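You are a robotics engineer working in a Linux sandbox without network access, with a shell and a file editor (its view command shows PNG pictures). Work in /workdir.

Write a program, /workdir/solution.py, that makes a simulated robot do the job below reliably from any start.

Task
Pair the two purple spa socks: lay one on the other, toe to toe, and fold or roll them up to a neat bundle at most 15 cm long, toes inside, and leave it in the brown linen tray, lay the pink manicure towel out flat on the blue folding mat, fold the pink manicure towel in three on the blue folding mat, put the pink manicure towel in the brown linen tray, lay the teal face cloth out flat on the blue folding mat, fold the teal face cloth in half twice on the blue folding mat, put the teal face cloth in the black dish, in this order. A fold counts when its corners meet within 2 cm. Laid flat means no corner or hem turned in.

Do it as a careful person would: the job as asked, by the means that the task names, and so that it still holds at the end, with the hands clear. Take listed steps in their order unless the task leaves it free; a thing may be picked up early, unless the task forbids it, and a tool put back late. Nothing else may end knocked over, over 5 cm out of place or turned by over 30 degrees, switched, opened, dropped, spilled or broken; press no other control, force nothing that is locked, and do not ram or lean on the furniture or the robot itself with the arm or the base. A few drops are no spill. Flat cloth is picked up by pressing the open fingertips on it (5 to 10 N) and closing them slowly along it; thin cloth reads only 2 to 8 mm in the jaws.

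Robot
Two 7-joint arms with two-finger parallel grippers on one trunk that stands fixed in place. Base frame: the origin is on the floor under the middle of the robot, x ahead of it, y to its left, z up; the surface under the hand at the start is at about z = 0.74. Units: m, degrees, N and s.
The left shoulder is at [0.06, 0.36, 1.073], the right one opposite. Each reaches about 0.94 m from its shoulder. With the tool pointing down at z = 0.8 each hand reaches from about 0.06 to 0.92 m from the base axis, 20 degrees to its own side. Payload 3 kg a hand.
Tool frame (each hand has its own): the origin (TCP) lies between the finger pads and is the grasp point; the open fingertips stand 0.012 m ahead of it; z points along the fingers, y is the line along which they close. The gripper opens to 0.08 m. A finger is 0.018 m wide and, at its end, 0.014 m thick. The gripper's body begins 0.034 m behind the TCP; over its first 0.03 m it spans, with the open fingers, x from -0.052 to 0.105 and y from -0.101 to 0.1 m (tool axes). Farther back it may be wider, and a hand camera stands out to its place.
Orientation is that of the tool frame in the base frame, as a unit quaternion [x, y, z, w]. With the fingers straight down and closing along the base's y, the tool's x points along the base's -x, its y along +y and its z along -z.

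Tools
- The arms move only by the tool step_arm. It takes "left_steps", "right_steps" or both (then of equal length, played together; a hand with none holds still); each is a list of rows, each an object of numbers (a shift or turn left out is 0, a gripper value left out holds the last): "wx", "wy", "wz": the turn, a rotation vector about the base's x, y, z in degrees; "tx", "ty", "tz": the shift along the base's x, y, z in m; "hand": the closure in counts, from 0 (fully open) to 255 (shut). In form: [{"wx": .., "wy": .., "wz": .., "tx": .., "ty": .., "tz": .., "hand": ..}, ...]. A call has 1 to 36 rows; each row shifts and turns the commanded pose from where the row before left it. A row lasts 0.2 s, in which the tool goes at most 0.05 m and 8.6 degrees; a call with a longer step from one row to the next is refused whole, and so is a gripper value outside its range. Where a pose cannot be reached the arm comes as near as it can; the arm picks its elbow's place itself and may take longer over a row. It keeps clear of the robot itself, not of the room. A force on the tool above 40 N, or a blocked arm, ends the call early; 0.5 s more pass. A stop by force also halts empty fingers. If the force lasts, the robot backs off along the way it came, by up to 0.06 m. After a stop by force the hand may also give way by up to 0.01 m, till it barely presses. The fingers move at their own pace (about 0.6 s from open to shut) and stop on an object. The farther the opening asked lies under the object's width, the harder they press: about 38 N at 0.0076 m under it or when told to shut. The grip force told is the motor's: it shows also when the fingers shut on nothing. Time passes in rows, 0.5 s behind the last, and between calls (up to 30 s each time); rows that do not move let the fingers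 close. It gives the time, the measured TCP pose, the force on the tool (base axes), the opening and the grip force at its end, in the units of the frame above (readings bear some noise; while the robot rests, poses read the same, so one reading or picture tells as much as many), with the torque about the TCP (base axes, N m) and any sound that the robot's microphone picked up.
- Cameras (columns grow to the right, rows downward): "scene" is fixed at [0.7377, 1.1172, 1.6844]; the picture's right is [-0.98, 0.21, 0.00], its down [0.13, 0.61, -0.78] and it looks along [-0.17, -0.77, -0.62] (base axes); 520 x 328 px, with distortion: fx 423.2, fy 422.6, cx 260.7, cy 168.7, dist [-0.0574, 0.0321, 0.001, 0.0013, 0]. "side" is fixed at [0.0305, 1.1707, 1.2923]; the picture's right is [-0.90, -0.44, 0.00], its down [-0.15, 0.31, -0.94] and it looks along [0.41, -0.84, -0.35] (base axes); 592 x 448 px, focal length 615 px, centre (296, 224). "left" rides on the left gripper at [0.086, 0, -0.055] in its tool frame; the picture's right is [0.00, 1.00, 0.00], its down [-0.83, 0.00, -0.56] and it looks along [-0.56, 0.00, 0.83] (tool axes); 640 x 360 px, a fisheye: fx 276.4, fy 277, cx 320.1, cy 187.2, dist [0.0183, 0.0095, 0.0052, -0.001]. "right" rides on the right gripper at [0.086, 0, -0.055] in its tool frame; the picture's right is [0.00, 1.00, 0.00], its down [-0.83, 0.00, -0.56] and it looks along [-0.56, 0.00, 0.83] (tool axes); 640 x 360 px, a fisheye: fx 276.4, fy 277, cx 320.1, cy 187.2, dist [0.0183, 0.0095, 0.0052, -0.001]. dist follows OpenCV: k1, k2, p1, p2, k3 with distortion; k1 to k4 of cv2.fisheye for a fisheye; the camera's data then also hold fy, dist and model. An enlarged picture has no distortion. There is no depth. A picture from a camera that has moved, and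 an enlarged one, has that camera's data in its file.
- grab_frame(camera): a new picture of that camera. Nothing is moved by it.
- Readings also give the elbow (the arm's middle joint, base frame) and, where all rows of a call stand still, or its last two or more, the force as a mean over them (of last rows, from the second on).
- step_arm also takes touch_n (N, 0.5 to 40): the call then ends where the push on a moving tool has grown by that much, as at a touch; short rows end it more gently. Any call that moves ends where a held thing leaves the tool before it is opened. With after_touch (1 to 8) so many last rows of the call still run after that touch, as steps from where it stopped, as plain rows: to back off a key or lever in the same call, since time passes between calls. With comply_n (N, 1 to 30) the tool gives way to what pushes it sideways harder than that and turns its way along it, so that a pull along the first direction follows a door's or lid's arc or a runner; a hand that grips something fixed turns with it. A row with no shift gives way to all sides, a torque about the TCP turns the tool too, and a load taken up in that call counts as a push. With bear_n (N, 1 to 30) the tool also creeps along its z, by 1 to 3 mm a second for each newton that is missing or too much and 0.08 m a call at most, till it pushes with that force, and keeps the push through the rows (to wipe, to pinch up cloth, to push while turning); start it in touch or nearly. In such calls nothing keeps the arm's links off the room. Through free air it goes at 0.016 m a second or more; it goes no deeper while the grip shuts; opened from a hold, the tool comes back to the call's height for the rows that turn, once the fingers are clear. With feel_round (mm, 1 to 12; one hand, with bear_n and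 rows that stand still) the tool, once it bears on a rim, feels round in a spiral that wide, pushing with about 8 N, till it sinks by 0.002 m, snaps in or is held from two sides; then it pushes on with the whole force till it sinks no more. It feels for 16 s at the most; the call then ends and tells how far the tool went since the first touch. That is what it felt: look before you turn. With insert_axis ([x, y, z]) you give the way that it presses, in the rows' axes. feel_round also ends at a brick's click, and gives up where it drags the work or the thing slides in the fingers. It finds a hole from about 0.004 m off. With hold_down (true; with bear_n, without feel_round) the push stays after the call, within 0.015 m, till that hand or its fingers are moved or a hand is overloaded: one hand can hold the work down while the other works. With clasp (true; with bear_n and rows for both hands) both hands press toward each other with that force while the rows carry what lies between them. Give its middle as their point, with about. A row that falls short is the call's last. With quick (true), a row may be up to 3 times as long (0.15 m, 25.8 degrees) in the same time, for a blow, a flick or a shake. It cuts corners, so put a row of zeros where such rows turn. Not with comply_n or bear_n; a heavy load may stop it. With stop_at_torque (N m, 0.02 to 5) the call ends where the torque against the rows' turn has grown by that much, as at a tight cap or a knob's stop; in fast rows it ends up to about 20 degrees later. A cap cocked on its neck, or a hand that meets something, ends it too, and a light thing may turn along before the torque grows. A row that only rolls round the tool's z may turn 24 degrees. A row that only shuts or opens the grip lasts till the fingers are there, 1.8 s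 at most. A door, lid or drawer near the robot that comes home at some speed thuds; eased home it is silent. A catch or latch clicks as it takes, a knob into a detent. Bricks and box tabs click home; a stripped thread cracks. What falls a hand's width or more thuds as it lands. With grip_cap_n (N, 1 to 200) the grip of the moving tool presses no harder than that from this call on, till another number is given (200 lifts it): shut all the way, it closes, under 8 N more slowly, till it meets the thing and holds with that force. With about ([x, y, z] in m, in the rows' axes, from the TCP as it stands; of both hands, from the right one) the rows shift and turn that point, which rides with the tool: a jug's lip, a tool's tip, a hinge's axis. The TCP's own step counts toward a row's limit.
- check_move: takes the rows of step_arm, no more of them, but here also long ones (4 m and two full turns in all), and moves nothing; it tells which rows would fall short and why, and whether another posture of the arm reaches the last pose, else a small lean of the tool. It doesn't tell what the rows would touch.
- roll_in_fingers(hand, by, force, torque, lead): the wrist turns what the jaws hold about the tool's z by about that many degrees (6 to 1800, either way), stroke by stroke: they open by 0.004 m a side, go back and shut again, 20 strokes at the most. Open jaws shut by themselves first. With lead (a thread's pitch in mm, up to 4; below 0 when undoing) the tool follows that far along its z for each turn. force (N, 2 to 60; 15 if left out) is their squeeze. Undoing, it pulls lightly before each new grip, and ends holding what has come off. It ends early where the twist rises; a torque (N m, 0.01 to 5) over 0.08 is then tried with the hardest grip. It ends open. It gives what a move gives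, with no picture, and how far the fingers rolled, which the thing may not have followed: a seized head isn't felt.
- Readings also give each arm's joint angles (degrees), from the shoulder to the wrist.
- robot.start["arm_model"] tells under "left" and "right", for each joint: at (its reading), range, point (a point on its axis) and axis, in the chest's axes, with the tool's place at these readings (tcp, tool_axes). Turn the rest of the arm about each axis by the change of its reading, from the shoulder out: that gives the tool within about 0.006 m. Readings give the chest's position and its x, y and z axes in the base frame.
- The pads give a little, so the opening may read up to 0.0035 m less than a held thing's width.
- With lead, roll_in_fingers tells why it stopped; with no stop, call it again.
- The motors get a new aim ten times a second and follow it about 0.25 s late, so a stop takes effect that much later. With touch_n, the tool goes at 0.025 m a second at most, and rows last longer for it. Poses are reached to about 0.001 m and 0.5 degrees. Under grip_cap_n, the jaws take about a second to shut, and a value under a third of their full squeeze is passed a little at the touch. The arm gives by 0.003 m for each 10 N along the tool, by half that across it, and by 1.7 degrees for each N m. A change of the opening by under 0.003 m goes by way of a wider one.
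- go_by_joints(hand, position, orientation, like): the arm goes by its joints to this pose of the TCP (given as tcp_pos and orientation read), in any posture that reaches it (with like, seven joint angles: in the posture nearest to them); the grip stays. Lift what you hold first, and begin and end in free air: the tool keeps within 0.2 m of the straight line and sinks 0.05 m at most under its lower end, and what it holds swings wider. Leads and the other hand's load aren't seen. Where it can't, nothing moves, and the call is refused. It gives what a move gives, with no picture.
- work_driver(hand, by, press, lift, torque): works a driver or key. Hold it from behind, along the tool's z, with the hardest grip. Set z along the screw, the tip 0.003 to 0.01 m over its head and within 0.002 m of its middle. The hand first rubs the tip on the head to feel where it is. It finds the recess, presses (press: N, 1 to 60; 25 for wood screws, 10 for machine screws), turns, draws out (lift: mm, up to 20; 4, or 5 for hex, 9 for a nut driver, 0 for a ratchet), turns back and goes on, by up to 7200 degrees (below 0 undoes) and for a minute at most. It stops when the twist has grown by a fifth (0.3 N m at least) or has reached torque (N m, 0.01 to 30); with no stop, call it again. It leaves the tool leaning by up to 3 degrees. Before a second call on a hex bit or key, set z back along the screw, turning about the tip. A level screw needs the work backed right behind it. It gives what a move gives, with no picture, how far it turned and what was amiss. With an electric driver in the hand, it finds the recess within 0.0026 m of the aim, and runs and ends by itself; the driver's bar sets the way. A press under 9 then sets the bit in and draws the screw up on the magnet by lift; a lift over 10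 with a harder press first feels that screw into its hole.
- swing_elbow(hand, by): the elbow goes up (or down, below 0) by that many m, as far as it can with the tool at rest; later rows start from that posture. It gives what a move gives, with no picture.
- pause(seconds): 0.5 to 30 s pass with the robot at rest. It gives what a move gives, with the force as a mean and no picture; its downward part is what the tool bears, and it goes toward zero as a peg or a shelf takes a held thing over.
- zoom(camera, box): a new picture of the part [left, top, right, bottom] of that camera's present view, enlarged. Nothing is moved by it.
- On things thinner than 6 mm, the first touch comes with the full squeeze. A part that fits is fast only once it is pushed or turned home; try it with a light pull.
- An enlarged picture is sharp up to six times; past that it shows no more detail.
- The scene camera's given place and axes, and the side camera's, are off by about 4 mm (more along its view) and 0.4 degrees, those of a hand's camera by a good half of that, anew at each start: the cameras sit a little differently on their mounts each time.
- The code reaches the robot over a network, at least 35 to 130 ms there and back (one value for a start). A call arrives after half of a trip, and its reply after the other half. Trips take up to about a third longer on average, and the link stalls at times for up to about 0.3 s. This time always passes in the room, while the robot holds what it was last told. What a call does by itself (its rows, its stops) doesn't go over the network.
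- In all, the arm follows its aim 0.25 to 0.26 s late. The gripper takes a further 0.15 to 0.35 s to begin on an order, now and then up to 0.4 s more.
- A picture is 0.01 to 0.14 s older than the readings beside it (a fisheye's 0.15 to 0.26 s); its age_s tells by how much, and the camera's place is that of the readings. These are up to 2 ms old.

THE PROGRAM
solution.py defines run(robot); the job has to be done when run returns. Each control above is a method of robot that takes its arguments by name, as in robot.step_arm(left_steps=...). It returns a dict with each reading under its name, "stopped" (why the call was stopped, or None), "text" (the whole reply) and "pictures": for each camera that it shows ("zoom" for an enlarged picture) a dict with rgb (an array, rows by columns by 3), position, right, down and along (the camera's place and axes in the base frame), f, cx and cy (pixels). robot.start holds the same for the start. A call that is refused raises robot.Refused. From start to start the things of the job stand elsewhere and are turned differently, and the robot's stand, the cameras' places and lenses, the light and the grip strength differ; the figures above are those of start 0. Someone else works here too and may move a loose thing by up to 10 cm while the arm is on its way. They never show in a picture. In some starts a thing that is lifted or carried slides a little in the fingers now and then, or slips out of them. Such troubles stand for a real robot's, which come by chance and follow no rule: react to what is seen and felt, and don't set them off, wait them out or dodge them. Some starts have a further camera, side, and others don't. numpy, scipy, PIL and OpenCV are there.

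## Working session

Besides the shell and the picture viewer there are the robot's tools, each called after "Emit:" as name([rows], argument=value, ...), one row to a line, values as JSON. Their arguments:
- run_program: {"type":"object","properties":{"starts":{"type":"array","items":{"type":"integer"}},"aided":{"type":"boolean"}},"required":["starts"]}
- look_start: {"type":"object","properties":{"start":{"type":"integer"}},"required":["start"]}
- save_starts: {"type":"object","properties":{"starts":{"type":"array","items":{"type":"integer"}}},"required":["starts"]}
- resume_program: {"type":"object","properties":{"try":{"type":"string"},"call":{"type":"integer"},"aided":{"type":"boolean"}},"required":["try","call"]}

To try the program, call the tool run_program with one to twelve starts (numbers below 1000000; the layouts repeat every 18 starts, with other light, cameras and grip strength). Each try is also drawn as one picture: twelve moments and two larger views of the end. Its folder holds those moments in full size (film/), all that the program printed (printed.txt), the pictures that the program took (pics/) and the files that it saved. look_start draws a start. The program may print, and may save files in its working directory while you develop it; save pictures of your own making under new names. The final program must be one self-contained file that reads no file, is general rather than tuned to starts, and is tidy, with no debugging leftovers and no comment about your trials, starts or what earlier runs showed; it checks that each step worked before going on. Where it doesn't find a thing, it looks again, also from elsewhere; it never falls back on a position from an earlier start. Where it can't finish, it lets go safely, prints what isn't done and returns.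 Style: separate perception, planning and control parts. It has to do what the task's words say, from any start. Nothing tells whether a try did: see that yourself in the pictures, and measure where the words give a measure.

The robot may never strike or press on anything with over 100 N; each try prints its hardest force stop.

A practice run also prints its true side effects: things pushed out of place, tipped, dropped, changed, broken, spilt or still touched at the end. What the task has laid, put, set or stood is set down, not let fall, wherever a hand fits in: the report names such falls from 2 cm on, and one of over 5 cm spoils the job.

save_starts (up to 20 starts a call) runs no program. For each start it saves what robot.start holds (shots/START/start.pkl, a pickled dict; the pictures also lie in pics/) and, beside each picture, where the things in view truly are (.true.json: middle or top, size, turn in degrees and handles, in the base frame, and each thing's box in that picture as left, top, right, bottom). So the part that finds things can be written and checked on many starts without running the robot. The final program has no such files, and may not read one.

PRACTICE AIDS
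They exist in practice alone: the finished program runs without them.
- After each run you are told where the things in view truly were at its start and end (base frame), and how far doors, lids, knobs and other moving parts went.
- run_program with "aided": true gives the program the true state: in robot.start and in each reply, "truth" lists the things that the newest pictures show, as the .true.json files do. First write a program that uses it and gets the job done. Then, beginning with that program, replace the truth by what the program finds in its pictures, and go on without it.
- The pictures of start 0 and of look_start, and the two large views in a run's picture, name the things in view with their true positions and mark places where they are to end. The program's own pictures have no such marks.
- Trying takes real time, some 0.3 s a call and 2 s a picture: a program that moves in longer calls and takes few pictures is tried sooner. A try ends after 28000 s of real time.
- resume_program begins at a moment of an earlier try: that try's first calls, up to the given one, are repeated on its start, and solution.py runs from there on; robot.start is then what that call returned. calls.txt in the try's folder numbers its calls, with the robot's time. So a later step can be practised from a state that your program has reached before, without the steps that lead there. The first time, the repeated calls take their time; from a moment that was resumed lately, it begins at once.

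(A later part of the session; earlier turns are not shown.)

```bash
cd /workdir/dev; cat p3_control.py
```

```text
# ======================================================================== control

MOST_ROWS = 36


class Unfinished(Exception):
    """A step of the job that could not be done."""


def closure(opening):
    return int(round(255 * np.clip(1 - opening / FULL_OPENING, 0, 1)))


def shift_row(shift):
    return dict(zip(("tx", "ty", "tz"), map(float, shift)))


def rows_along(poses, most_turn=8.55):
    """The shifts and turns that lead from each pose to the next."""
    rows = []
    for before, after in zip(poses, poses[1:]):
        turn = (after.rotation * before.rotation.inv()).as_rotvec(degrees=True)
        turn *= min(1.0, most_turn / (np.linalg.norm(turn) + 1e-9))
        rows.append(dict(shift_row(after.position - before.position), **dict(zip(("wx", "wy", "wz"), map(float, turn)))))
    return rows


class Arms:
    """Moves the two hands through poses and works their grippers."""

    def __init__(self, robot):
        self.robot = robot
        self.state = dict(robot.start)
        self.home_joints = {hand: list(robot.start[hand + "_joint angles"]) for hand in HANDS}
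        _D["arms"] = self  # DEV

    def position(self, hand):
        return np.array(self.state[hand + "_tcp_pos"], float)

    def rotation(self, hand):
        return Rotation.from_quat(self.state[hand + "_orientation"])

    def opening(self, hand):
        return self.state[hand + "_opening"]

    def push(self, hand):
        return self.state[hand + "_wrist_force"][2]

    def holds(self, hand):
        return 0.0009 < self.opening(hand) < 0.045 and self.state[hand + "_grip_force"] > 2

    def span(self):
        return dist(self.position("left"), self.position("right"))

    def pose(self, hand):
        """The pose that the arm is told to hold: where it is, less what it gives under a push."""
        give = 0.0003 * self.push(hand) if self.push(hand) > 2.5 else 0.0
        return Pose.of(self.position(hand) - [0, 0, give], self.rotation(hand), hand)

    def elbow_lean(self, hand):
        """How far the elbow is to the side of the upright plane through shoulder and wrist."""
        wrist = self.position(hand) - self.rotation(hand).apply([0, 0, 0.207]) - SHOULDER[hand]
        return abs(cross(unit(wrist[:2]), (self.state[hand + "_elbow"] - SHOULDER[hand])[:2]))

    def _step(self, rows, **options):
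        reply = self.robot.step_arm(**{hand + "_steps": r for hand, r in rows.items()}, **options)
        self.state.update(reply)
        if reply["stopped"] and "as was asked" not in reply["stopped"]: note("stopped:", reply["stopped"][:130])  # DEV
        trace(self)  # DEV
        return not reply["stopped"]

    def _from_here(self, paths):
        return {hand: [self.pose(hand)] + (path if isinstance(path, list) else [path]) for hand, path in paths.items()}

    def can_follow(self, paths):
        """Whether the arms would get through these poses."""
        paths = self._from_here(paths)
        rows = {hand + "_steps": rows_along([paths[hand][0]] + track, 180)
                for hand, track in interpolate(paths, 0.12, 30).items()}
        try:
            reply = self.robot.check_move(**rows)
        except self.robot.Refused:
            note("check refused")  # DEV
            return False
        if "every row" not in reply["text"]: note("check", reply["text"][:150], len(next(iter(rows.values()))))  # DEV
        return not any("would fall short" in key for key in reply)

    def move(self, paths, speed=0.24, opening=None, settle=0, within=0.01, **options):
        """Take each hand through its poses, in step with the other; True if all arrive."""
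        paths = self._from_here(paths)
        rows = {hand: rows_along([paths[hand][0]] + track) + [{}] * settle
                for hand, track in interpolate(paths, speed * ROW_TIME).items()}
        for hand, width in (opening or {}).items():
            rows[hand][0]["hand"] = closure(width)
        for first in range(0, len(next(iter(rows.values()))), MOST_ROWS):
            if not self._step({hand: r[first:first + MOST_ROWS] for hand, r in rows.items()}, **options):
                return False

        def arrived():
            return all(dist(self.position(hand), path[-1].position) < within for hand, path in paths.items())

        if not arrived():
            self._step({hand: [{}] * 2 for hand in paths})
            note("lag", {h: (self.position(h) - p[-1].position).round(3) for h, p in paths.items()}, {h: (p[-1].as_vector().round(2), round(stretch(h, p[-1]), 3)) for h, p in paths.items()})  # DEV
        return arrived()

    def route(self, poses):
        """Paths over the things on the table to these poses; a hand with none goes to rest."""
        crowded = dist(self.position("left")[:2], self.position("right")[:2]) < 0.38
        paths = {}
        for hand in HANDS:
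            here, there = self.pose(hand), poses.get(hand) or rest_pose(hand)
            first, last = (pose.at_height(max(pose.position[2], TRAVEL_Z)) for pose in (here, there))
            stops = [first] + [first.shifted([0.03, 0.12 * SIDE[hand], 0.03])] * crowded
            stops += [stops[-1].towards(last, 0.5), last]
            paths[hand] = [within_reach(hand, pose) for pose in stops] + [there]
        return paths

    def travel(self, poses, opening=None, settle=0):
        """Go to these poses with empty hands; if the arms get stuck, try again from rest."""
        if self.move(self.route(poses), opening=opening, settle=settle):
            return True
        self.withdraw()
        return self.move(self.route(poses), opening=opening, settle=settle)

    def withdraw(self):
        """Bring the hands to rest one at a time, by the joints where the straight way is barred."""
        for hand in HANDS + HANDS:
            rest = rest_pose(hand)
            if dist(self.position(hand), rest.position) < 0.01:
                continue
            path = {hand: self.route({})[hand]}
            if self.can_follow(path) and self.move(path):
                continue
            self.lift([hand], max(TRAVEL_Z - self.position(hand)[2], 0.01))
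            self._go_by_joints(hand, rest)

    def _go_by_joints(self, hand, pose):
        """Go to a pose in free air, in the posture nearest to the one at the start."""
        with suppress(self.robot.Refused):
            self.state.update(self.robot.go_by_joints(hand=hand, position=pose.position.tolist(), like=self.home_joints[hand],
                                                      orientation=pose.rotation.as_quat().tolist()))
        note("by joints", hand, self.state[hand + "_joint angles"], round(self.elbow_lean(hand), 3))  # DEV

    def straighten(self):
        """Bring an elbow that has drifted to the side upright again, and untwist the upper arm."""
        for hand in HANDS:
            if self.elbow_lean(hand) > 0.11 and abs(self.state[hand + "_joint angles"][2]) < 85:
                note("elbow", hand, round(self.elbow_lean(hand), 3), self.state[hand + "_joint angles"])  # DEV
                with suppress(self.robot.Refused):
                    self.state.update(self.robot.swing_elbow(hand=hand, by=0.25))
            if abs(self.state[hand + "_joint angles"][2]) >= 85:
                note("twisted", hand, round(self.elbow_lean(hand), 3), self.state[hand + "_joint angles"])  # DEV
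                self._go_by_joints(hand, self.pose(hand))

    def lift(self, hands, by=0.06):
        return self.move(hover({hand: self.pose(hand) for hand in hands}, by))

    def open_jaws(self, hands, opening, shift, rows):
        """Open the jaws evenly while the hands shift."""
        return self._step({hand: [dict(shift_row(np.asarray(shift) / rows), hand=closure(width))
                                  for width in np.linspace(self.opening(hand), opening, rows + 1)[1:]] for hand in hands})

    def press(self, hands, force):
        """Creep down till the fingertips bear on what lies under them; False if an arm is stopped."""
        for rows in (6, 5, 5, 5):
            if not self._step({hand: [{}] * rows for hand in hands}, bear_n=force):
                return False
            if all(self.push(hand) > 0.6 * force for hand in hands):
                break
        return True

    def pinch(self, grips, force):
        """Press the open fingertips on the cloth and sweep the outer ones up to the inner ones."""
        if not self.press(grips, force):
            return False
        steps = {}
        for hand, grip in grips.items():
            poses, widths = zip(*grip.closing(self.pose(hand), self.opening(hand)))
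            steps[hand] = [dict(row, hand=closure(width)) for row, width in zip(rows_along((self.pose(hand),) + poses), widths)]
        if not self._step(steps, bear_n=force) or any(self.state[hand + "_grip_force"] < 15 for hand in grips):
            self._step({hand: [{"hand": closure(0.0)}] * 2 for hand in grips})
        note("pinch", {h: (round(float(self.position(h)[2]), 4), self.opening(h), self.state[h + "_grip_force"], self.push(h)) for h in grips})  # DEV
        return all(self.holds(hand) for hand in grips)

    def pull_taut(self, widest):
        """Draw the two hands apart till the cloth between them is taut."""
        apart = unit(self.position("left") - self.position("right"))
        count = int(np.clip((widest - self.span()) / 0.006, 1, MOST_ROWS - 1))
        self._step({hand: [shift_row(apart * step * SIDE[hand]) for step in [0.003] * count + [-0.004]] for hand in HANDS},
                   touch_n=3.0, after_touch=1)

    def carry(self, paths, speed, settle=0):
        """Move with cloth in the hands; if that fails, set it down and return False."""
        if self.move(paths, speed, settle=settle, within=0.035) and all(self.holds(hand) for hand in paths):
            return True
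        self.set_down(list(paths))
        return False

    def set_down(self, hands):
        """Lower what the hands hold till it lies on something, and let go."""
        if any(self.holds(hand) for hand in hands):
            for height, options in ((0.83, {}), (0.775, {"touch_n": 4.0})):
                self.move({hand: within_reach(hand, self.pose(hand).at_height(min(height, self.position(hand)[2] - 0.001)))
                           for hand in hands}, 0.15, **options)
        self.let_go(hands)

    def finish(self):
        """Set down whatever is still held and bring the hands clear of everything."""
        with suppress(self.robot.Refused):
            holding = [hand for hand in HANDS if self.holds(hand)]
            if holding:
                self.set_down(holding)
            self.withdraw()

    def let_go(self, hands, opening=0.045):
        if not self.open_jaws(hands, opening, [0, 0, 0.004], 3):
            self._step({hand: [{"hand": closure(opening)}] for hand in hands})
        self.lift(hands)

    def smooth_off(self, hands, way, opening):
        """Let go with the fingertips on the cloth, so that the outer one smooths the pinched end out."""
        self._step({hand: [{}] * 3 for hand in hands}, bear_n=3.0)
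        self.open_jaws(hands, opening, at(way * (opening / 2 - 0.003), 0), 4)
        self.lift(hands)

    def slip_off(self, hands, way, by=0.045, opening=0.06, rise=0.0):
        """Let go just above the table while moving on, so that the hem runs out of the fingers."""
        self.open_jaws(hands, opening, at(way * by, rise), 5)
        self.move({hand: self.pose(hand).shifted(at(way * 0.004, 0.002)) for hand in hands}, settle=1)
        self.lift(hands, 0.05)

    def sweep_off(self, hands, way):
        """Let go of a folded flap and brush its edge over, that way."""
        self.open_jaws(hands, 0.05, at(way * 0.015, 0.003), 3)
        self.move({hand: [within_reach(hand, self.pose(hand).shifted(at(way * ahead, up)), 6.0)
                          for ahead, up in ((0.008, 0.012), (0.045, 0.018), (0.05, 0.07))] for hand in hands}, 0.1)


class Eyes:
    """Takes the hands' cameras to the things and remembers where they were seen."""

    SEARCH = [np.array(place) for place in ((0.45, -0.2), (0.75, -0.2), (0.5, 0.35), (0.75, 0.2), (0.45, -0.5),
                                            (0.75, -0.5), (0.35, 0.1), (0.75, 0.5))]

    def __init__(self, robot, arms):
        self.robot, self.arms = robot, arms
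        self.lenses = {}
        self.offsets = dict.fromkeys(HANDS, 0.0)
        self.windows = {}       # for each thing the middle and the half size of the place to look at
        self.mat = None

    def _picture(self, hand, box=None):
        if box is None:
            picture = self.lenses[hand] = self.robot.grab_frame(camera=hand)["pictures"][hand]
        else:
            reply = self.robot.zoom(camera=hand, box=box)
            picture = reply["pictures"]["zoom"]
            _D["truth"] = reply.get("truth")  # DEV
        return dict(picture, position=picture["position"] - picture["along"] * self.offsets[hand] / picture["along"][2])

    def _close_picture(self, hand, points):
        """An enlarged picture from a hand's camera that takes in these points."""
        position, rotation = self.arms.position(hand), self.arms.rotation(hand)
        axes = rotation.apply(CAMERA_AXES_IN_TOOL)
        lens = dict(self.lenses.get(hand) or self._picture(hand), position=position + rotation.apply(CAMERA_IN_TOOL),
                    right=axes[0], down=axes[1], along=axes[2])
        u, v = project(lens, points)
        rows, cols = lens["rgb"].shape[:2]
        return self._picture(hand, [int(np.clip(u.min(), 0, cols - 40)), int(np.clip(v.min(), 0, rows - 40)),
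                                    int(np.clip(u.max(), 40, cols)), int(np.clip(v.max(), 40, rows))])

    def _go_and_look(self, hand, pose):
        self.arms.travel({hand: pose}, opening={hand: FULL_OPENING}, settle=3)

    def _look_at(self, middle, half, z):
        """Look down on a part of the table from two places."""
        hand = nearer_hand(middle + Y * 0.22)
        grid = Grid(middle, half, 0.001)
        border = grid.points(z)[::20, ::20].reshape(-1, 3)
        poses = view_poses(hand, middle, float(np.clip(max(half[0] / 0.46, half[1] / 0.7), 0.28, 0.5)))
        pictures = []
        for pose in poses:
            self._go_and_look(hand, pose)
            pictures.insert(0, self._close_picture(hand, border))
        self.arms.straighten()
        return hand, grid, pictures

    def expect(self, thing, points, margin=0.05):
        """Note that a thing should now lie around these points."""
        low, high = np.min(points, 0), np.max(points, 0)
        self.windows[thing] = (low + high) / 2, np.minimum((high - low) / 2 + margin, [0.23, 0.34])

    def locate(self, thing):
        """Find a thing in a wide picture from above: where it was last seen, or else all over the table."""
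        places = ([self.windows[thing][0]] if thing in self.windows else []) + self.SEARCH
        recentred = 0
        while places:
            place = places.pop(0)
            hand = nearer_hand(place)
            self._go_and_look(hand, view_poses(hand, place, 0.48)[1])
            picture, shapes = self._picture(hand), []
            dump("wide", picture)  # DEV
            for other in THINGS:
                if other is not thing and other in self.windows:
                    continue
                found = find_thing(picture, other, self.mat)[:2 if other is SOCKS else 1]
                if found and other is MAT:
                    self.mat = found[0]
                if found and self.mat is not None:
                    self.expect(other, np.vstack([shape.box for shape in found]), 0.06)
                    shapes = found if other is thing else shapes
            if shapes and thing.rigid and dist(shapes[0].centre, place) > 0.2 and recentred < 2:
                places.insert(0, shapes[0].centre)
                recentred += 1
            elif shapes:
                return shapes[0]
        raise Unfinished("the " + thing.name + " could not be found")

    def find_mat(self):
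        """Find the mat, and use it to tell how high the camera that looks at it really is."""
        self.locate(MAT)
        hand, grid, pictures = self._look_at(self.mat.centre, np.array([0.2, 0.29]), MAT_Z)
        self.offsets[hand] += camera_offset(pictures, grid)
        note("offset", hand, self.offsets[hand], self.mat.centre, self.mat.length, self.mat.width)  # DEV
        return self.mat

    def watch(self, thing):
        """The cloths of a thing seen from close by, the largest first."""
        cloths = []
        for attempt in range(4):
            if thing not in self.windows or (attempt and not cloths):
                self.locate(thing)
            _, grid, pictures = self._look_at(*self.windows[thing], thing.z)
            dump(thing.colour, (pictures, *self.windows[thing], thing.z))  # DEV
            cloths = see_cloths(pictures, grid, thing.z, thing.colour)
            whole = all(cloth.whole for cloth in cloths)
            if cloths:
                self.expect(thing, np.vstack([cloth.shape.outline for cloth in cloths]), 0.045 if whole else 0.09)
                if (whole and cloths[0].is_measured) or attempt == 3:
                    report(thing, cloths)  # DEV
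                    return cloths
            note("cut off")  # DEV
        raise Unfinished("the " + thing.name + " could not be seen")

    def shift_of(self, hand, thing, points):
        """How far a thing has been moved, as a hand just above it sees it."""
        picture = self._picture(hand)
        shift = displacement(picture, thing, points, self.mat)
        if thing.rigid or shift.any(): dump("near" + thing.colour, (picture, points))  # DEV
        return shift
```

```bash
cd /workdir/dev; cat p4_job.py
```

```text
# ======================================================================== the job

LONGEST_BUNDLE = 0.148
CORNERS_MEET = 0.019


class Task:
    """What the parts of the job share: the arms, the eyes and getting hold of cloth."""

    def __init__(self, arms, eyes, thing, steps):
        self.arms, self.eyes, self.thing = arms, eyes, thing
        self.steps, self.steps_done = steps, 0
        self.chance = np.random.default_rng(0)
        self.cloths = []
        self.found_moved = False

    def watch(self):
        self.cloths = self.eyes.watch(self.thing)
        return self.cloths[0]

    def choose(self, grips, onward=lambda hand, grip, pose: []):
        """The grips and poses, by hand, with which the arms get to one or two grips and on from there, or None."""
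        for shared, poses in pair_options(*grips) if len(grips) == 2 else single_options(*grips):
            paths = self.arms.route(hover(poses))
            for hand, pose in poses.items():
                paths[hand] += [pose, pinched(shared, poses)[hand]] + onward(hand, shared[hand], pose)
            if self.arms.can_follow(paths):
                return shared, poses
        note("no option", [grip.point for grip in grips])  # DEV
        return None

    def approach(self, grips, poses):
        """Bring the open fingers down to these grips, unless the cloth was moved meanwhile."""
        if not all(can_reach(hand, pose) and clears_wall(pose, self.eyes.mat) for hand, pose in poses.items()):
            note("out of reach", {h: (p.as_vector(), stretch(h, p)) for h, p in poses.items()})  # DEV
            return False
        if not self.arms.travel(hover(poses), opening={hand: grip.opening for hand, grip in grips.items()}, settle=1):
            return False
        points = np.vstack([cloth.surface for cloth in self.cloths])
        shift = self.eyes.shift_of(next(iter(poses)), self.thing, points)
        self.found_moved = shift.any() and not self.found_moved
        if self.found_moved:
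            self.eyes.expect(self.thing, points[:, :2] + shift, 0.07)
        return not self.found_moved and self.arms.move(poses)

    def take(self, grips, poses, force=7.0, thinnest=0.0):
        """Pinch at these grips; True if every hand has hold of at least that much cloth."""
        if not self.approach(grips, poses):
            return False
        if self.arms.pinch(grips, force) and all(self.arms.opening(hand) > thinnest for hand in grips):
            return True
        self.arms.let_go(list(grips), max(grip.opening for grip in grips.values()))
        return False

    def take_one(self, hand, grip, turn=0.0, **options):
        return self.take({hand: grip}, {hand: grip.pose_for(hand, turn)}, **options)

    def rub(self, pulls, turn, force):
        """Press the fingertips on the cloth at some grips and draw each along by its pull; False if out of reach."""
        def drawn(_, grip, pose):
            return [replace(pose.shifted(at(pulls[grip], 0)), yaw=pose.yaw + turn)]

        choice = self.choose(list(pulls), drawn)
        if choice:
            grips = choice[0]
            if self.approach(*choice) and self.arms.press(grips, force):
                note("rub", {h: (self.arms.position(h), self.arms.push(h), pulls[g]) for h, g in grips.items()}, round(turn, 1))  # DEV
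                self.arms.move({hand: drawn(hand, grip, self.arms.pose(hand)) for hand, grip in grips.items()},
                               0.04, settle=1, bear_n=force)
                note("rubbed", {h: (self.arms.position(h), self.arms.state[h + "_wrist_force"]) for h in grips})  # DEV
            self.arms.lift(grips)
        return bool(choice)

    def container_shift(self, hand, container, shape):
        """How far the container under a hand has been moved since it was seen."""
        return self.eyes.shift_of(hand, container, np.c_[shape.points, np.full(len(shape.points), container.z)])


class SockTask(Task):
    """Pairs the socks where they lie, folds them up and puts the bundle in the tray."""

    HAND = "left"

    def __init__(self, arms, eyes):
        super().__init__(arms, eyes, SOCKS, ("pair the two purple spa socks", "fold the socks up to a bundle",
                                             "leave the bundle in the brown linen tray"))

    def perform(self):
        for _ in range(3):
            self.steps_done = 0
            pair = self.pair_up()
            self.steps_done = 1
            if self.fold_toes_in(pair) and self.fold_up(pair):
                self.steps_done = 2
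                if self.stow(-pair.leg):
                    self.steps_done = 3
                    return
            self.eyes.locate(SOCKS)
        raise Unfinished("the socks did not stay in a bundle")

    def pair_up(self):
        """Move one sock onto the other, first its cuff and then its toe; returns the lower sock."""
        base = None
        for _ in range(16):
            tag("pairing")  # DEV
            self.watch()
            shapes = [cloth.shape for cloth in self.cloths]
            socks = [sock for sock in map(fit_sock, shapes) if sock]
            note("socks", [(round(c.shape.area, 4), round(c.level(50), 4)) for c in self.cloths], len(socks))  # DEV
            if len(socks) == 2 and socks[0].lies_like(socks[1]):
                top, base = sorted(socks, key=lambda sock: sock.heel @ socks[0].heel_side)
                self.move_end(top.cuff, top.leg, top.toe, base.cuff + base.leg * 0.008, base.leg, base, 0.045)
                continue
            if base is None or not covers(shapes, base):
                base = socks[0] if socks else None
            loose = part_beside(shapes, base) if base else None
            note("loose", loose and loose.area)  # DEV
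            if base and len(shapes) == 1 and (loose is None or loose.area < 0.12 * base.shape.area):
                return base
            if loose is not None and len(shapes) == 1:
                toe, foot = loose_end(loose, base.cuff)
                if abs(dist(toe, base.cuff) - dist(base.toe, base.cuff)) < 0.06 and dist(toe, base.toe) > 0.05:
                    self.move_end(toe, foot if foot @ base.foot > 0.5 else base.foot, base.cuff,
                                  base.toe + base.foot * 0.008, base.foot, base, 0.052)
                    continue
            self.lay_out(loose or shapes[-1], base)
            self.eyes.locate(SOCKS)
        raise Unfinished("the socks could not be laid on one another")

    def move_end(self, tip, outward, anchor, goal, goal_outward, base, opening):
        """Lay one end of the upper sock on that of the lower one."""
        grip, turn = Grip.at_edge(tip, outward, TABLE_Z + LAYER, opening), turn_between(outward, goal_outward)
        if self.take_one(self.HAND, grip, turn):
            start = self.arms.pose(self.HAND)
            end = Pose(at(goal - goal_outward * dist(tip, grip.point), TABLE_Z + FINGERTIP + 0.011), start.yaw + turn)
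            if self.arms.carry({self.HAND: sock_swing(self.HAND, start, end, anchor, base.heel_side)}, 0.16):
                self.arms.smooth_off([self.HAND], goal_outward, opening + 0.005)

    def lay_out(self, shape, base):
        """Pick a sock up by an end and lay it stretched out beside the other one."""
        sock, mat = fit_sock(shape), self.eyes.mat
        tip, outward = (sock.toe, sock.foot) if sock else loose_end(shape, base.heel if base else shape.middle)
        hand = "left" if tip[1] > mat.centre[1] - mat.length / 2 else "right"
        end, way, foot = sock_lane(hand, mat, base, [cloth.shape for cloth in self.cloths])
        if sock and base and sock.bend != base.bend:
            foot = -foot
        cloth = min(self.cloths, key=lambda c: np.linalg.norm(c.shape.outline - tip, axis=1).min())
        grip = Grip.at_edge(tip, outward, max(cloth.height_near(tip - outward * 0.03), TABLE_Z + LAYER), 0.055)
        turn = turn_between(outward, foot)
        note("lay out", tip, outward, end, way, turn)  # DEV
        if self.take_one(hand, grip, turn):
            start = self.arms.pose(hand)
            path = [Pose(stop, start.yaw + turn) for stop in trail(end, way, 0.30, TABLE_Z)]
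            path = [within_reach(hand, pose) for pose in [start.at_height(1.05)] + path]
            if self.arms.carry({hand: path[:2]}, 0.2, settle=3) and self.arms.carry({hand: path[2:]}, 0.15):
                self.arms.slip_off([hand], way)
            self.eyes.expect(SOCKS, [end, end - way * 0.35], 0.2)

    def fold_over(self, grip, target, way, top, thinnest):
        """Pinch one end of the pair and fold it over to a target, where that end points that way."""
        turn = turn_between(grip.outward, -way)
        if self.take_one(self.HAND, grip, turn, thinnest=thinnest):
            start = self.arms.pose(self.HAND)
            end = Pose(at(target, top + FINGERTIP + 0.004), start.yaw + turn)
            if self.arms.carry({self.HAND: fold_arc(self.HAND, start, end)}, 0.14):
                self.arms.sweep_off([self.HAND], way)

    def fold_toes_in(self, pair):
        """Fold both feet over the heels onto the legs."""
        for _ in range(4):
            grip = Grip.at_edge(pair.toe, pair.foot, TABLE_Z + 2 * LAYER, 0.062, 6.0)
            self.fold_over(grip, pair.heel + pair.leg * (dist(grip.point, pair.heel) - 0.03), pair.leg, TABLE_Z + 0.01, 0.0)
            tag("half")  # DEV
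            shape = self.watch().shape
            note("half", shape.length, shape.width)  # DEV
            if len(self.cloths) == 1 and shape.length < 0.26 and shape.width < 0.14:
                return True
            pair = fit_sock(shape)
            if pair is None or len(self.cloths) > 1:
                break
        return False

    def fold_up(self, pair):
        """Fold the heels over onto the cuffs, which covers the toes."""
        for thinnest in (0.0062, 0.0062, 0.0, 0.0):
            cloth = self.cloths[0]
            heel, cuff = ends_along(cloth, pair.leg)
            grip, target = Grip.at_edge(heel, -pair.leg, TABLE_Z + 0.015, 0.065, 6.0), cuff - pair.leg * 0.035
            self.fold_over(grip, target, pair.leg, max(cloth.height_near(target), TABLE_Z + 0.012) + 0.012, thinnest)
            tag("bundle")  # DEV
            self.watch()
            if self.is_bundle():
                return True
            if self.cloths[0].shape.length < 0.19:
                break
        return False

    def is_bundle(self):
        cloth = self.cloths[0]
        note("bundle", len(self.cloths), cloth.shape.length, cloth.shape.width, cloth.shape.diameter, cloth.level(50), cloth.level(95))  # DEV
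        return len(self.cloths) == 1 and cloth.shape.length <= LONGEST_BUNDLE

    def stow(self, spine):
        """Carry the bundle, whose last fold faces the way spine, into the tray."""
        for _ in range(6):
            tray = self.eyes.locate(TRAY)
            note("clearance", tray.clearance(self.cloths[0].surface[:, :2]).min())  # DEV
            if tray.contains(self.cloths[0]):
                return True
            spine = turned(spine, self.carry_bundle(tray, spine))
            tag("moved")  # DEV
            self.watch()
            if not self.is_bundle():
                break
        return False

    def carry_bundle(self, tray, spine):
        """Bring the bundle to the tray, or to the mat if no hand reaches both; returns by how much it was turned."""
        arms, cloth = self.arms, self.cloths[0]
        grip = bundle_grip(cloth, spine)
        hand, goal, to_tray = bundle_route(grip, tray, self.eyes.mat)
        turn = wrap(heading(tray.axis) - heading(spine), 0, 90)
        if not self.take_one(hand, grip, thinnest=0.0075):
            return 0.0
        start = arms.pose(hand).at_height(TABLE_Z + (0.12 if to_tray else 0.10))
        place = goal + turned(start.xy - cloth.shape.centre, turn) * 0.6
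        above = Pose(at(place, start.position[2]), start.yaw + turn)
        self.eyes.expect(SOCKS, [place, start.xy], 0.13)
        if arms.carry({hand: [within_reach(hand, start.towards(above, share)) for share in (0, 0.5, 1)]}, 0.16, settle=1):
            spy("scene", arms.position(hand) - [0, 0, 0.04], 0.13, "carried")  # DEV
            if to_tray:
                place = place + self.container_shift(hand, TRAY, tray)
            self.eyes.expect(SOCKS, [place], 0.13)
            if arms.carry({hand: within_reach(hand, above.moved_to(place, FLOOR_Z + FINGERTIP + 0.014), 8.0)}, 0.08):
                note("down", arms.push(hand), goal)  # DEV
                arms.let_go([hand], 0.07)
        return turn

    def still_holds(self):
        self.watch()
        return self.is_bundle() and self.eyes.locate(TRAY).contains(self.cloths[0])


class LinenTask(Task):
    """Lays a cloth out flat on the mat, folds it and tows it into a container."""

    def __init__(self, arms, eyes, thing, folds, tow):
        super().__init__(arms, eyes, thing, ("lay the %s out flat" % thing.name, "fold the " + thing.name,
                                             "put the %s in the %s" % (thing.name, tow.container.name)))
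        self.folds, self.tow = folds, tow
        self.weave = None
        self.spreads_in_a_row = None

    def perform(self):
        for _ in range(5):
            self.steps_done = 0
            self.weave = Weave(self.lay_flat())
            self.steps_done = 1
            if all(self.fold(fold) for fold in self.folds):
                self.steps_done = 2
                if self.stow():
                    self.steps_done = 3
                    return
        raise Unfinished("the %s did not stay folded" % self.thing.name)

    def lay_flat(self):
        """Work on the cloth till it lies flat and square on the mat, and return it as it is seen then."""
        linen, mat = self.thing, self.eyes.mat
        place, laid_way, shares = place_on_mat(mat, linen), None, []
        self.spreads_in_a_row = 1
        for _ in range(40):
            cloth = self.watch()
            outline = cloth.outline
            shares.append(cloth.shape.area / linen.area)
            if is_flat(cloth, linen) and lies_square(cloth.shape, linen, mat):
                off = place - outline.middle
                note("off place", off, mat.clearance(outline.corners).min())  # DEV
                if mat.clearance(outline.corners).min() > 0.002:
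                    return cloth
                way = mat.side_towards(off - 0.6 * mat.axis * (off @ mat.axis))[0]
                if self.stroke(outline, way, off @ way):
                    continue
            elif laid_way is not None and shares[-1] > 0.86 and outline.stray < 0.03 and cloth.ridge < 0.0125:
                way, laid_way = -laid_way, None
                if self.stroke(outline, way, 0.035):
                    continue
            is_stuck = len(shares) > 2 and shares[-1] < 0.8 and shares[-1] < min(shares[-3:-1]) + 0.04
            laid_way = self.open_up(cloth, place, is_stuck and self.spreads_in_a_row > 1)
        raise Unfinished("the %s would not lie flat" % linen.name)

    def stroke(self, outline, way, by):
        """Press on the hem that faces that way and draw it outward, which smooths the cloth and moves it."""
        tag("stroked")  # DEV
        self.eyes.expect(self.thing, np.vstack([outline.corners, outline.corners + way * by]))
        return self.rub(hem_pulls(outline, way, by), 0.0, 3.0)

    def open_up(self, cloth, place, afresh):
        """Spread the cloth by a hem if one shows, or else unfurl it; returns the way it was spread."""
        corners, share = find_corners(cloth), cloth.shape.area / self.thing.area
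        folded = share < 0.55 and cloth.outline.stray < 0.012
        least = 0.5 if share < 0.48 and self.spreads_in_a_row else 0.04
        hems = [] if afresh or folded else [hem for hem in rate_hems(cloth.shape, corners, self.thing) if hem[0] > least]
        for _, a, b in sorted(hems, key=lambda hem: -hem[0] * self.chance.uniform(0.8, 1.2))[:3]:
            choice = self.choose(hem_grips(cloth, a, b))
            if choice:
                tag("spread")  # DEV
                self.spreads_in_a_row += 1
                return self.spread(*choice, place) if self.take(*choice) else None
        tag("unfurled")  # DEV
        if folded or not corners or self.chance.random() < 0.25 * afresh:
            tag("plucked")  # DEV
            self.unfurl(middle_grip(cloth, direction(self.chance.uniform(0, 360))), place, 2.5)
        else:
            corner = max(corners, key=lambda c: rate_corner(c) + 0.2 * self.chance.random())
            grip = corner_grip(cloth, corner, -corner.inward, 0.06)
            self.unfurl(replace(grip, point=grip.point + corner.inward * self.chance.uniform(0.012, 0.025)), place, 7.0)
        self.spreads_in_a_row = 0
        return None

    def unfurl(self, grip, place, force):
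        """Lift the cloth by one point so that it falls open, and trail it across the mat."""
        hand = "left" if grip.point[1] > -0.1 or (grip.point[0] < 0.6 and grip.point[1] > -0.2) else "right"
        way, hang = -SIDE[hand] * Y, self.thing.diagonal - 0.06
        turn = np.clip(turn_between(grip.outward, way) + self.chance.uniform(-30, 30), -140, 140)
        if self.take_one(hand, grip, turn, force=force):
            start = self.arms.pose(hand)
            stops = trail(place + way * min(hang / 2 - 0.02, 0.16), way, hang, MAT_Z)
            path = [within_reach(hand, pose) for pose in [start.at_height(1.02)] + [Pose(stop, start.yaw + turn) for stop in stops]]
            self.eyes.expect(self.thing, self.eyes.mat.box, 0.03)
            if self.arms.carry({hand: path[:2]}, 0.24, settle=1) and self.arms.carry({hand: path[2:]}, 0.2):
                self.arms.slip_off([hand], way)

    def spread(self, grips, poses, place):
        """Lift the hem that both hands hold, stretch it and lay the cloth down behind it."""
        arms, yaw = self.arms, poses["left"].yaw
        side = np.sign(perp(direction(yaw)) @ grips["left"].outward)
        middle = at(0.15 * (poses["left"].xy + poses["right"].xy) + 0.7 * (place + X * 0.04), 0.94)
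        yaw += np.clip(-90 - yaw, -30, 30)
        self.eyes.expect(self.thing, self.eyes.mat.box, 0.03)
        raised = [hover({hand: arms.pose(hand) for hand in HANDS}), hand_pair(middle, arms.span() - 0.004, yaw)]
        if not arms.carry(by_hand(raised), 0.24):
            return None
        arms.pull_taut(self.thing.length - 0.005)
        options = list(laying_options(self.thing, place, middle, yaw, arms.span(), side, grips["left"].opening))
        way, swing, laying = next((option for option in options if arms.can_follow(by_hand(option[1] + option[2]))), options[-1])
        note("laying", round(arms.span(), 3), round(yaw), way.round())  # DEV
        if not (arms.carry(by_hand(swing), 0.24, settle=1) and arms.carry(by_hand(laying), 0.16)):
            return None
        arms.slip_off(HANDS, way)
        return way

    def fold(self, fold):
        """Make one fold; True if its corners meet."""
        for _ in range(4):
            before = self.cloths[0].outline
            self.turn_flap(before, fold)
            tag("fold")  # DEV
            after = self.watch().outline
            if after.stray > before.stray + 0.012 or abs(after.sides.sum() - before.sides.sum()) > 0.04:
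                return self.adjust_flap(before, fold)
        return False

    def turn_flap(self, outline, fold):
        moves = fold.moves(outline)

        def arc(hand, grip, start):
            lean = outward_lean(start.yaw, dist(*moves.values())) if len(moves) == 2 else 0.0
            return fold_arc(hand, start, Pose(at(moves[grip], MAT_Z + fold.top + FINGERTIP), start.yaw, lean))

        choice = self.choose(list(moves), arc)
        if choice and self.take(*choice, thinnest=0.0032 * fold.layers):
            grips = choice[0]
            if self.arms.carry({hand: arc(hand, grip, self.arms.pose(hand)) for hand, grip in grips.items()}, 0.12):
                self.arms.sweep_off(list(grips), -next(iter(moves)).outward)

    def adjust_flap(self, before, fold):
        """Draw a flap that has just been laid to where it belongs; True if its corners meet then."""
        goals = fold.goals(before)
        for nudges_left in (3, 2, 1, 0):
            cloth = self.cloths[0]
            misfit = fold.misfit(before, cloth.outline)
            ends = self.weave.flap_ends(cloth, fold.way, 1 / fold.layers, goals)
            note("FLAP", self.folds.index(fold), None if ends is None else (fold.errors(ends, goals, cloth.outline) * 1000).round().tolist(), "gap %.4f" % (-1 if ends is None else fold.gap(fold.errors(ends, goals, cloth.outline))), "misfit %.4f" % misfit, (Outline(cloth.outline.facing(fold.way), 0).sides - fold.sides_after(before)).round(4), "stray %.4f top %.4f %.4f" % (cloth.outline.stray, cloth.level(50), cloth.level(97)), None if ends is None else ((ends - goals) @ -fold.way * 1000).round())  # DEV
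            if ends is None:    # the hem may be turned in: smooth it out
                ends = goals + fold.way * 0.02
            errors = fold.errors(ends, goals, cloth.outline)
            mendable = fold.mendable(errors)
            is_worth_it = np.linalg.norm(mendable, axis=1).max() > 0.007 * fold.layers and fold.gap(errors - mendable) < CORNERS_MEET
            if not is_worth_it or misfit > 0.05 or not nudges_left or not self.rub(*fold.nudges(ends, mendable), 4.0):
                break
            tag("nudged")  # DEV
            self.watch()
        return fold.gap(errors) < CORNERS_MEET and misfit < 0.022

    def stow(self):
        """Bring the folded cloth into its container; True if it lies there still folded."""
        folded, turn = self.cloths[0].outline, 0.0
        for _ in range(5):
            container = self.eyes.locate(self.tow.container)
            note("clearance", container.clearance(self.cloths[0].outline.corners).min())  # DEV
            if container.contains(self.cloths[0]):
                return True
            turn += self.tow_in(container, turned(self.tow.lead, turn))
            tag("stowed")  # DEV
            self.watch()
            spy("scene", at(self.cloths[0].outline.middle, 0.76), 0.17, "stowed_s")  # DEV
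            if not self.is_still_folded(folded, turn):
                break
        return False

    def is_still_folded(self, folded, turn):
        """Whether the cloth, turned by that much, has kept its outline, and its layers meet at the last flap's corners."""
        cloth, fold = self.cloths[0], self.folds[-1]
        now, then = Outline(cloth.outline.facing(turned(fold.way, turn)), 0), Outline(folded.facing(fold.way), 0)
        ends = self.weave.flap_ends(cloth, fold.way, 1 / fold.layers, now.corners[[3, 2]])
        note("STOWED turn %d" % turn, ((now.sides - then.sides) * 1000).round(), "stray %.4f" % cloth.outline.stray, None if ends is None else ((ends - now.corners[[3, 2]]) @ np.c_[turned(-fold.way, turn), perp(turned(fold.way, turn))] * 1000).round().tolist(), "top %.4f %.4f" % (cloth.level(50), cloth.level(97)), None if ends is None else [round(1000 * scatter([end] + cloth.tips_at(now.corners[k], now.outward_at(k)))) for end, k in zip(ends, (3, 2))])  # DEV
        if ends is None or max(np.abs(now.sides - then.sides).max(), cloth.outline.stray) > 0.018:
            return False
        return all(scatter([end] + cloth.tips_at(now.corners[k], now.outward_at(k))) < CORNERS_MEET + 0.002
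                   for end, k in zip(ends, (3, 2) if fold.layers == 1 else (3,)))

    def tow_in(self, container, lead):
        """Tow the cloth into the container by the end that faces lead; returns by how much it was turned."""
        arms, hand, tow, outline = self.arms, "right", self.tow, self.cloths[0].outline
        goal, way, stops = tow.berth(container, self.eyes.mat)
        if container.clearance(outline.middle) > 0:
            lead = way = way if (goal - outline.middle) @ way > -0.01 else -way
            stops = []
        grip = tow.grip(outline, lead)
        turn = turn_between(grip.outward, way)
        if not self.take_one(hand, grip, turn, force=tow.force, thinnest=0.007):
            return 0.0
        start = arms.pose(hand)
        self.eyes.expect(self.thing, [outline.middle, goal], 0.17)
        if arms.carry({hand: tow.approach(hand, start, grip.outward, stops)}, 0.1, settle=1):
            spy("scene", arms.position(hand) - [0, -0.05, 0.04], 0.2, "carried")  # DEV
            if stops:
                goal = goal + self.container_shift(hand, tow.container, container)
            self.eyes.expect(self.thing, [goal], self.thing.length / 2 - 0.01)
            if arms.carry({hand: tow.landing(hand, goal + way * dist(grip.point, outline.middle), way, start.yaw + turn)}, 0.1):
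                note("release", arms.position(hand), arms.push(hand), arms.opening(hand))  # DEV
                arms.slip_off([hand], way, 0.023, FULL_OPENING, 0.004)
        return arms.pose(hand).yaw - start.yaw


def do_job(arms, eyes, socks, linens):
    """Do the parts of the job in their order. The linen can be done without the socks, but
    a cloth that is left on the mat is in the way of the next one."""
    eyes.find_mat()
    try:
        socks.perform()
    except Unfinished as trouble:
        print("Left the socks:", trouble)
    for linen in linens:
        linen.perform()
    if socks.steps_done == len(socks.steps) and not socks.still_holds():
        socks.steps_done = 1


def run(robot):
    arms = Arms(robot)
    eyes = Eyes(robot, arms)
    socks = SockTask(arms, eyes)
    linens = [LinenTask(arms, eyes, TOWEL, TOWEL_FOLDS, TOWEL_TOW),
              LinenTask(arms, eyes, FACE_CLOTH, FACE_CLOTH_FOLDS, FACE_CLOTH_TOW)]
    try:
        do_job(arms, eyes, socks, linens)
    except (Unfinished, robot.Refused) as trouble:
        print("Stopped:", trouble)
    finally:
        arms.finish()
        left = [step for task in [socks] + linens for step in task.steps[task.steps_done:]]
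        print("Not done: " + "; ".join(left) + "." if left else "The job is done.")
```

```bash
cd /workdir/dev; cat devlib.py build.sh r16.py r15.py; echo ------; cat r14.py
```

```text
import os, time, pickle, traceback
_D={'n':0,'arms':None,'t0':time.time()}
def note(*a):
    ar=_D['arms']
    with open('log.txt','a') as f:
        print('[%.0f|%.0fs]'%(ar.state['clock'] if ar else 0,time.time()-_D['t0']),*a,file=f)
def keep(tag,rgb):
    _D['n']+=1; cv2.imwrite('m%03d_%s.png'%(_D['n'],tag),np.ascontiguousarray(rgb[...,::-1])); note('pic',_D['n'],tag)
def dump(tag,obj):
    _D['d']=_D.get('d',0)+1; _D['lastd']=_D['d']
    pickle.dump(obj,open('d%03d_%s.pkl'%(_D['d'],tag),'wb'))
def startno():
    import re
    return int(re.findall(r'start(\d+)',os.getcwd())[-1])
def spy(cam,P,rad,tag=None):
    ar=_D['arms']; P=np.array(P,float)
    if cam not in _D: _D[cam]=ar.robot.grab_frame(camera=cam)['pictures'][cam]
    c=_D[cam]; u,v=project(c,P); a=c['f']*rad/dist(P,c['position']); H,W=c['rgb'].shape[:2]
    try: keep(tag or cam,ar.robot.zoom(camera=cam,box=[int(max(0,u-a)),int(max(0,v-a)),int(min(W,u+a)),int(min(H,v+a))])['pictures']['zoom']['rgb'])
    except Exception as e: note('spy failed',e)
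def truth(name):
    return [t for t in (_D['arms'].state.get('truth') or []) if name in t['name']]
np.set_printoptions(precision=4,suppress=True,linewidth=200)
def heat(h,lo,hi):
    im=cv2.applyColorMap(np.uint8(np.clip((np.nan_to_num(h,nan=lo)-lo)/(hi-lo),0,1)*255),cv2.COLORMAP_TURBO)[...,::-1].copy(); im[np.isnan(h)]=0; return im
def draw_cloth(cloth,corners=(),marks=()):
    im=cloth.rgb.copy(); g=cloth.shape.grid
    for c in corners:
        p=tuple(int(v) for v in g.to_cell(c.point)); cv2.circle(im,p,3,(255,255,0),1)
        cv2.putText(im,'%d/%d/%d'%(100*c.likeness,c.angle,1000*(c.height-MAT_Z)),(p[0]-25,p[1]-6),0,0.42,(255,255,255),1)
    for m in marks: cv2.circle(im,tuple(int(v) for v in g.to_cell(m[:2])),7,(0,255,0),2)
    h=cv2.resize(heat(cloth.heights,0.74,0.78),None,fx=1/3,fy=1/3,interpolation=cv2.INTER_AREA); im[:h.shape[0],:h.shape[1]][h.any(2)]=h[h.any(2)]
    return im
def ticket():
    import fcntl
    with open('/workdir/dev/ticket','r+') as f:
        fcntl.flock(f,fcntl.LOCK_EX); n=int(f.read() or 0); f.seek(0); f.write(str(n+1)); return n
V={}
def trace(arms):
    with open('trace.txt','a') as f:
        print('%.1f'%arms.state['clock'],*['%s %s lean %.2f %s'%(h[0],arms.pose(h).as_vector().round(2).tolist(),arms.elbow_lean(h),[round(j) for j in arms.state[h+'_joint angles']]) for h in HANDS],file=f)
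def true_corners(thing):
    return [np.array(t['corners']) for t in (_D.get('truth') or []) if t['name'][:12]==thing.name[:12] and 'corners' in t]
def report(thing,cloths):
    c=cloths[0]; im=draw_cloth(c); T=true_corners(thing)
    if not T and 'truth' in _D['arms'].robot.start:
        _D['truth']=_D['arms'].robot.grab_frame(camera=nearer_hand(c.shape.centre+Y*0.22)).get('truth'); T=true_corners(thing); note('truth by wide')
    for k,C in enumerate(T):
        for i,p in enumerate(C):
            q=c.eye[:2]+(p[:2]-c.eye[:2])*(c.eye[2]-c.z)/(c.eye[2]-p[2]); cv2.circle(im,tuple(int(v) for v in c.shape.grid.to_cell(q)),3,[(255,255,0),(255,0,0),(0,0,255),(255,255,255)][i if len(T)==1 else 3*k],-1)
    keep(thing.colour+'_'+_D.pop('tag','look'),im); _D['T']=T; note('dump',_D['lastd'])
    note('TRUE',thing.colour,[C.round(4).tolist() for C in T])
def tag(t): _D['tag']=t
def spread_of(C):
    C=np.array(C)[:,:2]; return round(float(np.linalg.norm(C[:,None]-C[None],axis=2).max()),4)


#!/bin/bash
cd /workdir/dev; cat p0_head.py devlib.py p1_perception.py p2_planning.py p3_control.py $(ls p4_job.py 2>/dev/null) "$@" > ../solution.py; python3 -m py_compile ../solution.py && date
_w=Task.watch
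def _watch(self):
    if self.arms.state['clock']>1900 or time.time()-_D['t0']>6300: raise Unfinished('time cap')
    return _w(self)
Task.watch=_watch
_run=run
def run(robot):
    try: _run(robot)
    except Exception: note(traceback.format_exc())
    note('END')


_w=Task.watch
def _watch(self):
    if self.arms.state['clock']>V.get('cap',900) or time.time()-_D['t0']>V.get('wall',7000): raise Unfinished('time cap')
    return _w(self)
Task.watch=_watch
def after(t,folded,turn,container):
    arms=t.arms; o=t.cloths[0].outline; goal,way,_=t.tow.berth(container,t.eyes.mat)
    note('VERDICT',V['mode'],t.is_still_folded(folded,turn),'in',container.contains(t.cloths[0]),'clear %.4f'%container.clearance(o.corners).min(),'off',(o.middle-goal)@np.c_[way,perp(way)],'way %d'%heading(way),'skew %d'%wrap(heading(o.corners[1]-o.corners[0])-heading(container.axis),0,90))
    if 'rel' not in _D: return t.stow()
    rel=_D.pop('rel')
    if t.tow.corner and container.contains(t.cloths[0]):
        p=within_reach('right',Pose(at(rel.xy-way*0.008,max(t.cloths[0].height_near(rel.xy-way*0.008),0.76)+FINGERTIP+0.008),rel.yaw),0.0)
        if arms.travel(hover({'right':p}),opening={'right':0.004},settle=1) and arms.move({'right':p}) and arms.press(['right'],3.0):
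            note('pat',arms.position('right'),arms.push('right'))
            arms.work_jaws({'right':0.035},{'right':np.zeros(3)},5,bear_n=3.0); note('patted',arms.position('right'),arms.push('right'))
        arms.lift(['right']); tag('stowedpat'); t.watch(); note('VERDICT2',V['mode'],t.is_still_folded(folded,turn))
    return True
def face_trial(robot,k):
    arms=Arms(robot); eyes=Eyes(robot,arms); eyes.find_mat()
    V.update(cap=1400,after=after)
    for cycle in range(6):
        mode='ABC'[(k+cycle)%3]; sub=(k//3+cycle//3)%2
        folds=tuple(replace(f,way=-f.way) for f in FACE_CLOTH_FOLDS) if mode=='A' else FACE_CLOTH_FOLDS
        tow=Tow(DISH,X,8.0,0.06,0.028,0.08,0.013,dig=(0.0115,0.014)[sub]) if mode=='C' else Tow(DISH,direction(-45),0.0,0.055,0.008,0.10,0.008,corner=(0.033,0.042)[sub])
        V.update(mode=mode+str(sub),towforce=9.0 if mode=='C' else 7.0)
        t=LinenTask(arms,eyes,FACE_CLOTH,folds,tow)
        note('CYCLE',cycle,V['mode']); t.perform(); note('RESULT done')
        if arms.state['clock']>1020: break
        t.unfurl(middle_grip(t.cloths[0],direction(60*k)),place_on_mat(eyes.mat,FACE_CLOTH),2.5)
    arms.withdraw()
def run(robot):
    try: face_trial(robot,startno()%12)
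    except Exception: note(traceback.format_exc())
    note('END')
------
_w=Task.watch
def _watch(self):
    if self.arms.state['clock']>V.get('cap',900) or time.time()-_D['t0']>V.get('wall',7000): raise Unfinished('time cap')
    return _w(self)
Task.watch=_watch
_run=run
def face_trial(robot,k):
    arms=Arms(robot); eyes=Eyes(robot,arms); eyes.find_mat()
    V.update(cap=1300)
    for cycle in range(5):
        t=LinenTask(arms,eyes,FACE_CLOTH,FACE_CLOTH_FOLDS,FACE_CLOTH_TOW)
        j=k+cycle
        V.update(towbite=(0.06,0.05)[j%2],sweep=(j//2)%2,bite1=(0.045,0.055)[(k//2+cycle)%2])
        note('CYCLE',cycle,dict(V)); t.perform(); note('RESULT done',_D['T'])
        if arms.state['clock']>950: break
        t.watch(); t.unfurl(middle_grip(t.cloths[0],direction(60*k)),place_on_mat(eyes.mat,FACE_CLOTH),2.5)
    arms.withdraw()
def run(robot):
    s=startno()
    try:
        if s%2: face_trial(robot,(s//2)%6)
        else: V.update(cap=1500,bite1=(0.045,0.055)[(s//2)%2]); note('FULL',dict(V)); _run(robot)
    except Exception: note(traceback.format_exc())
    note('END')
```

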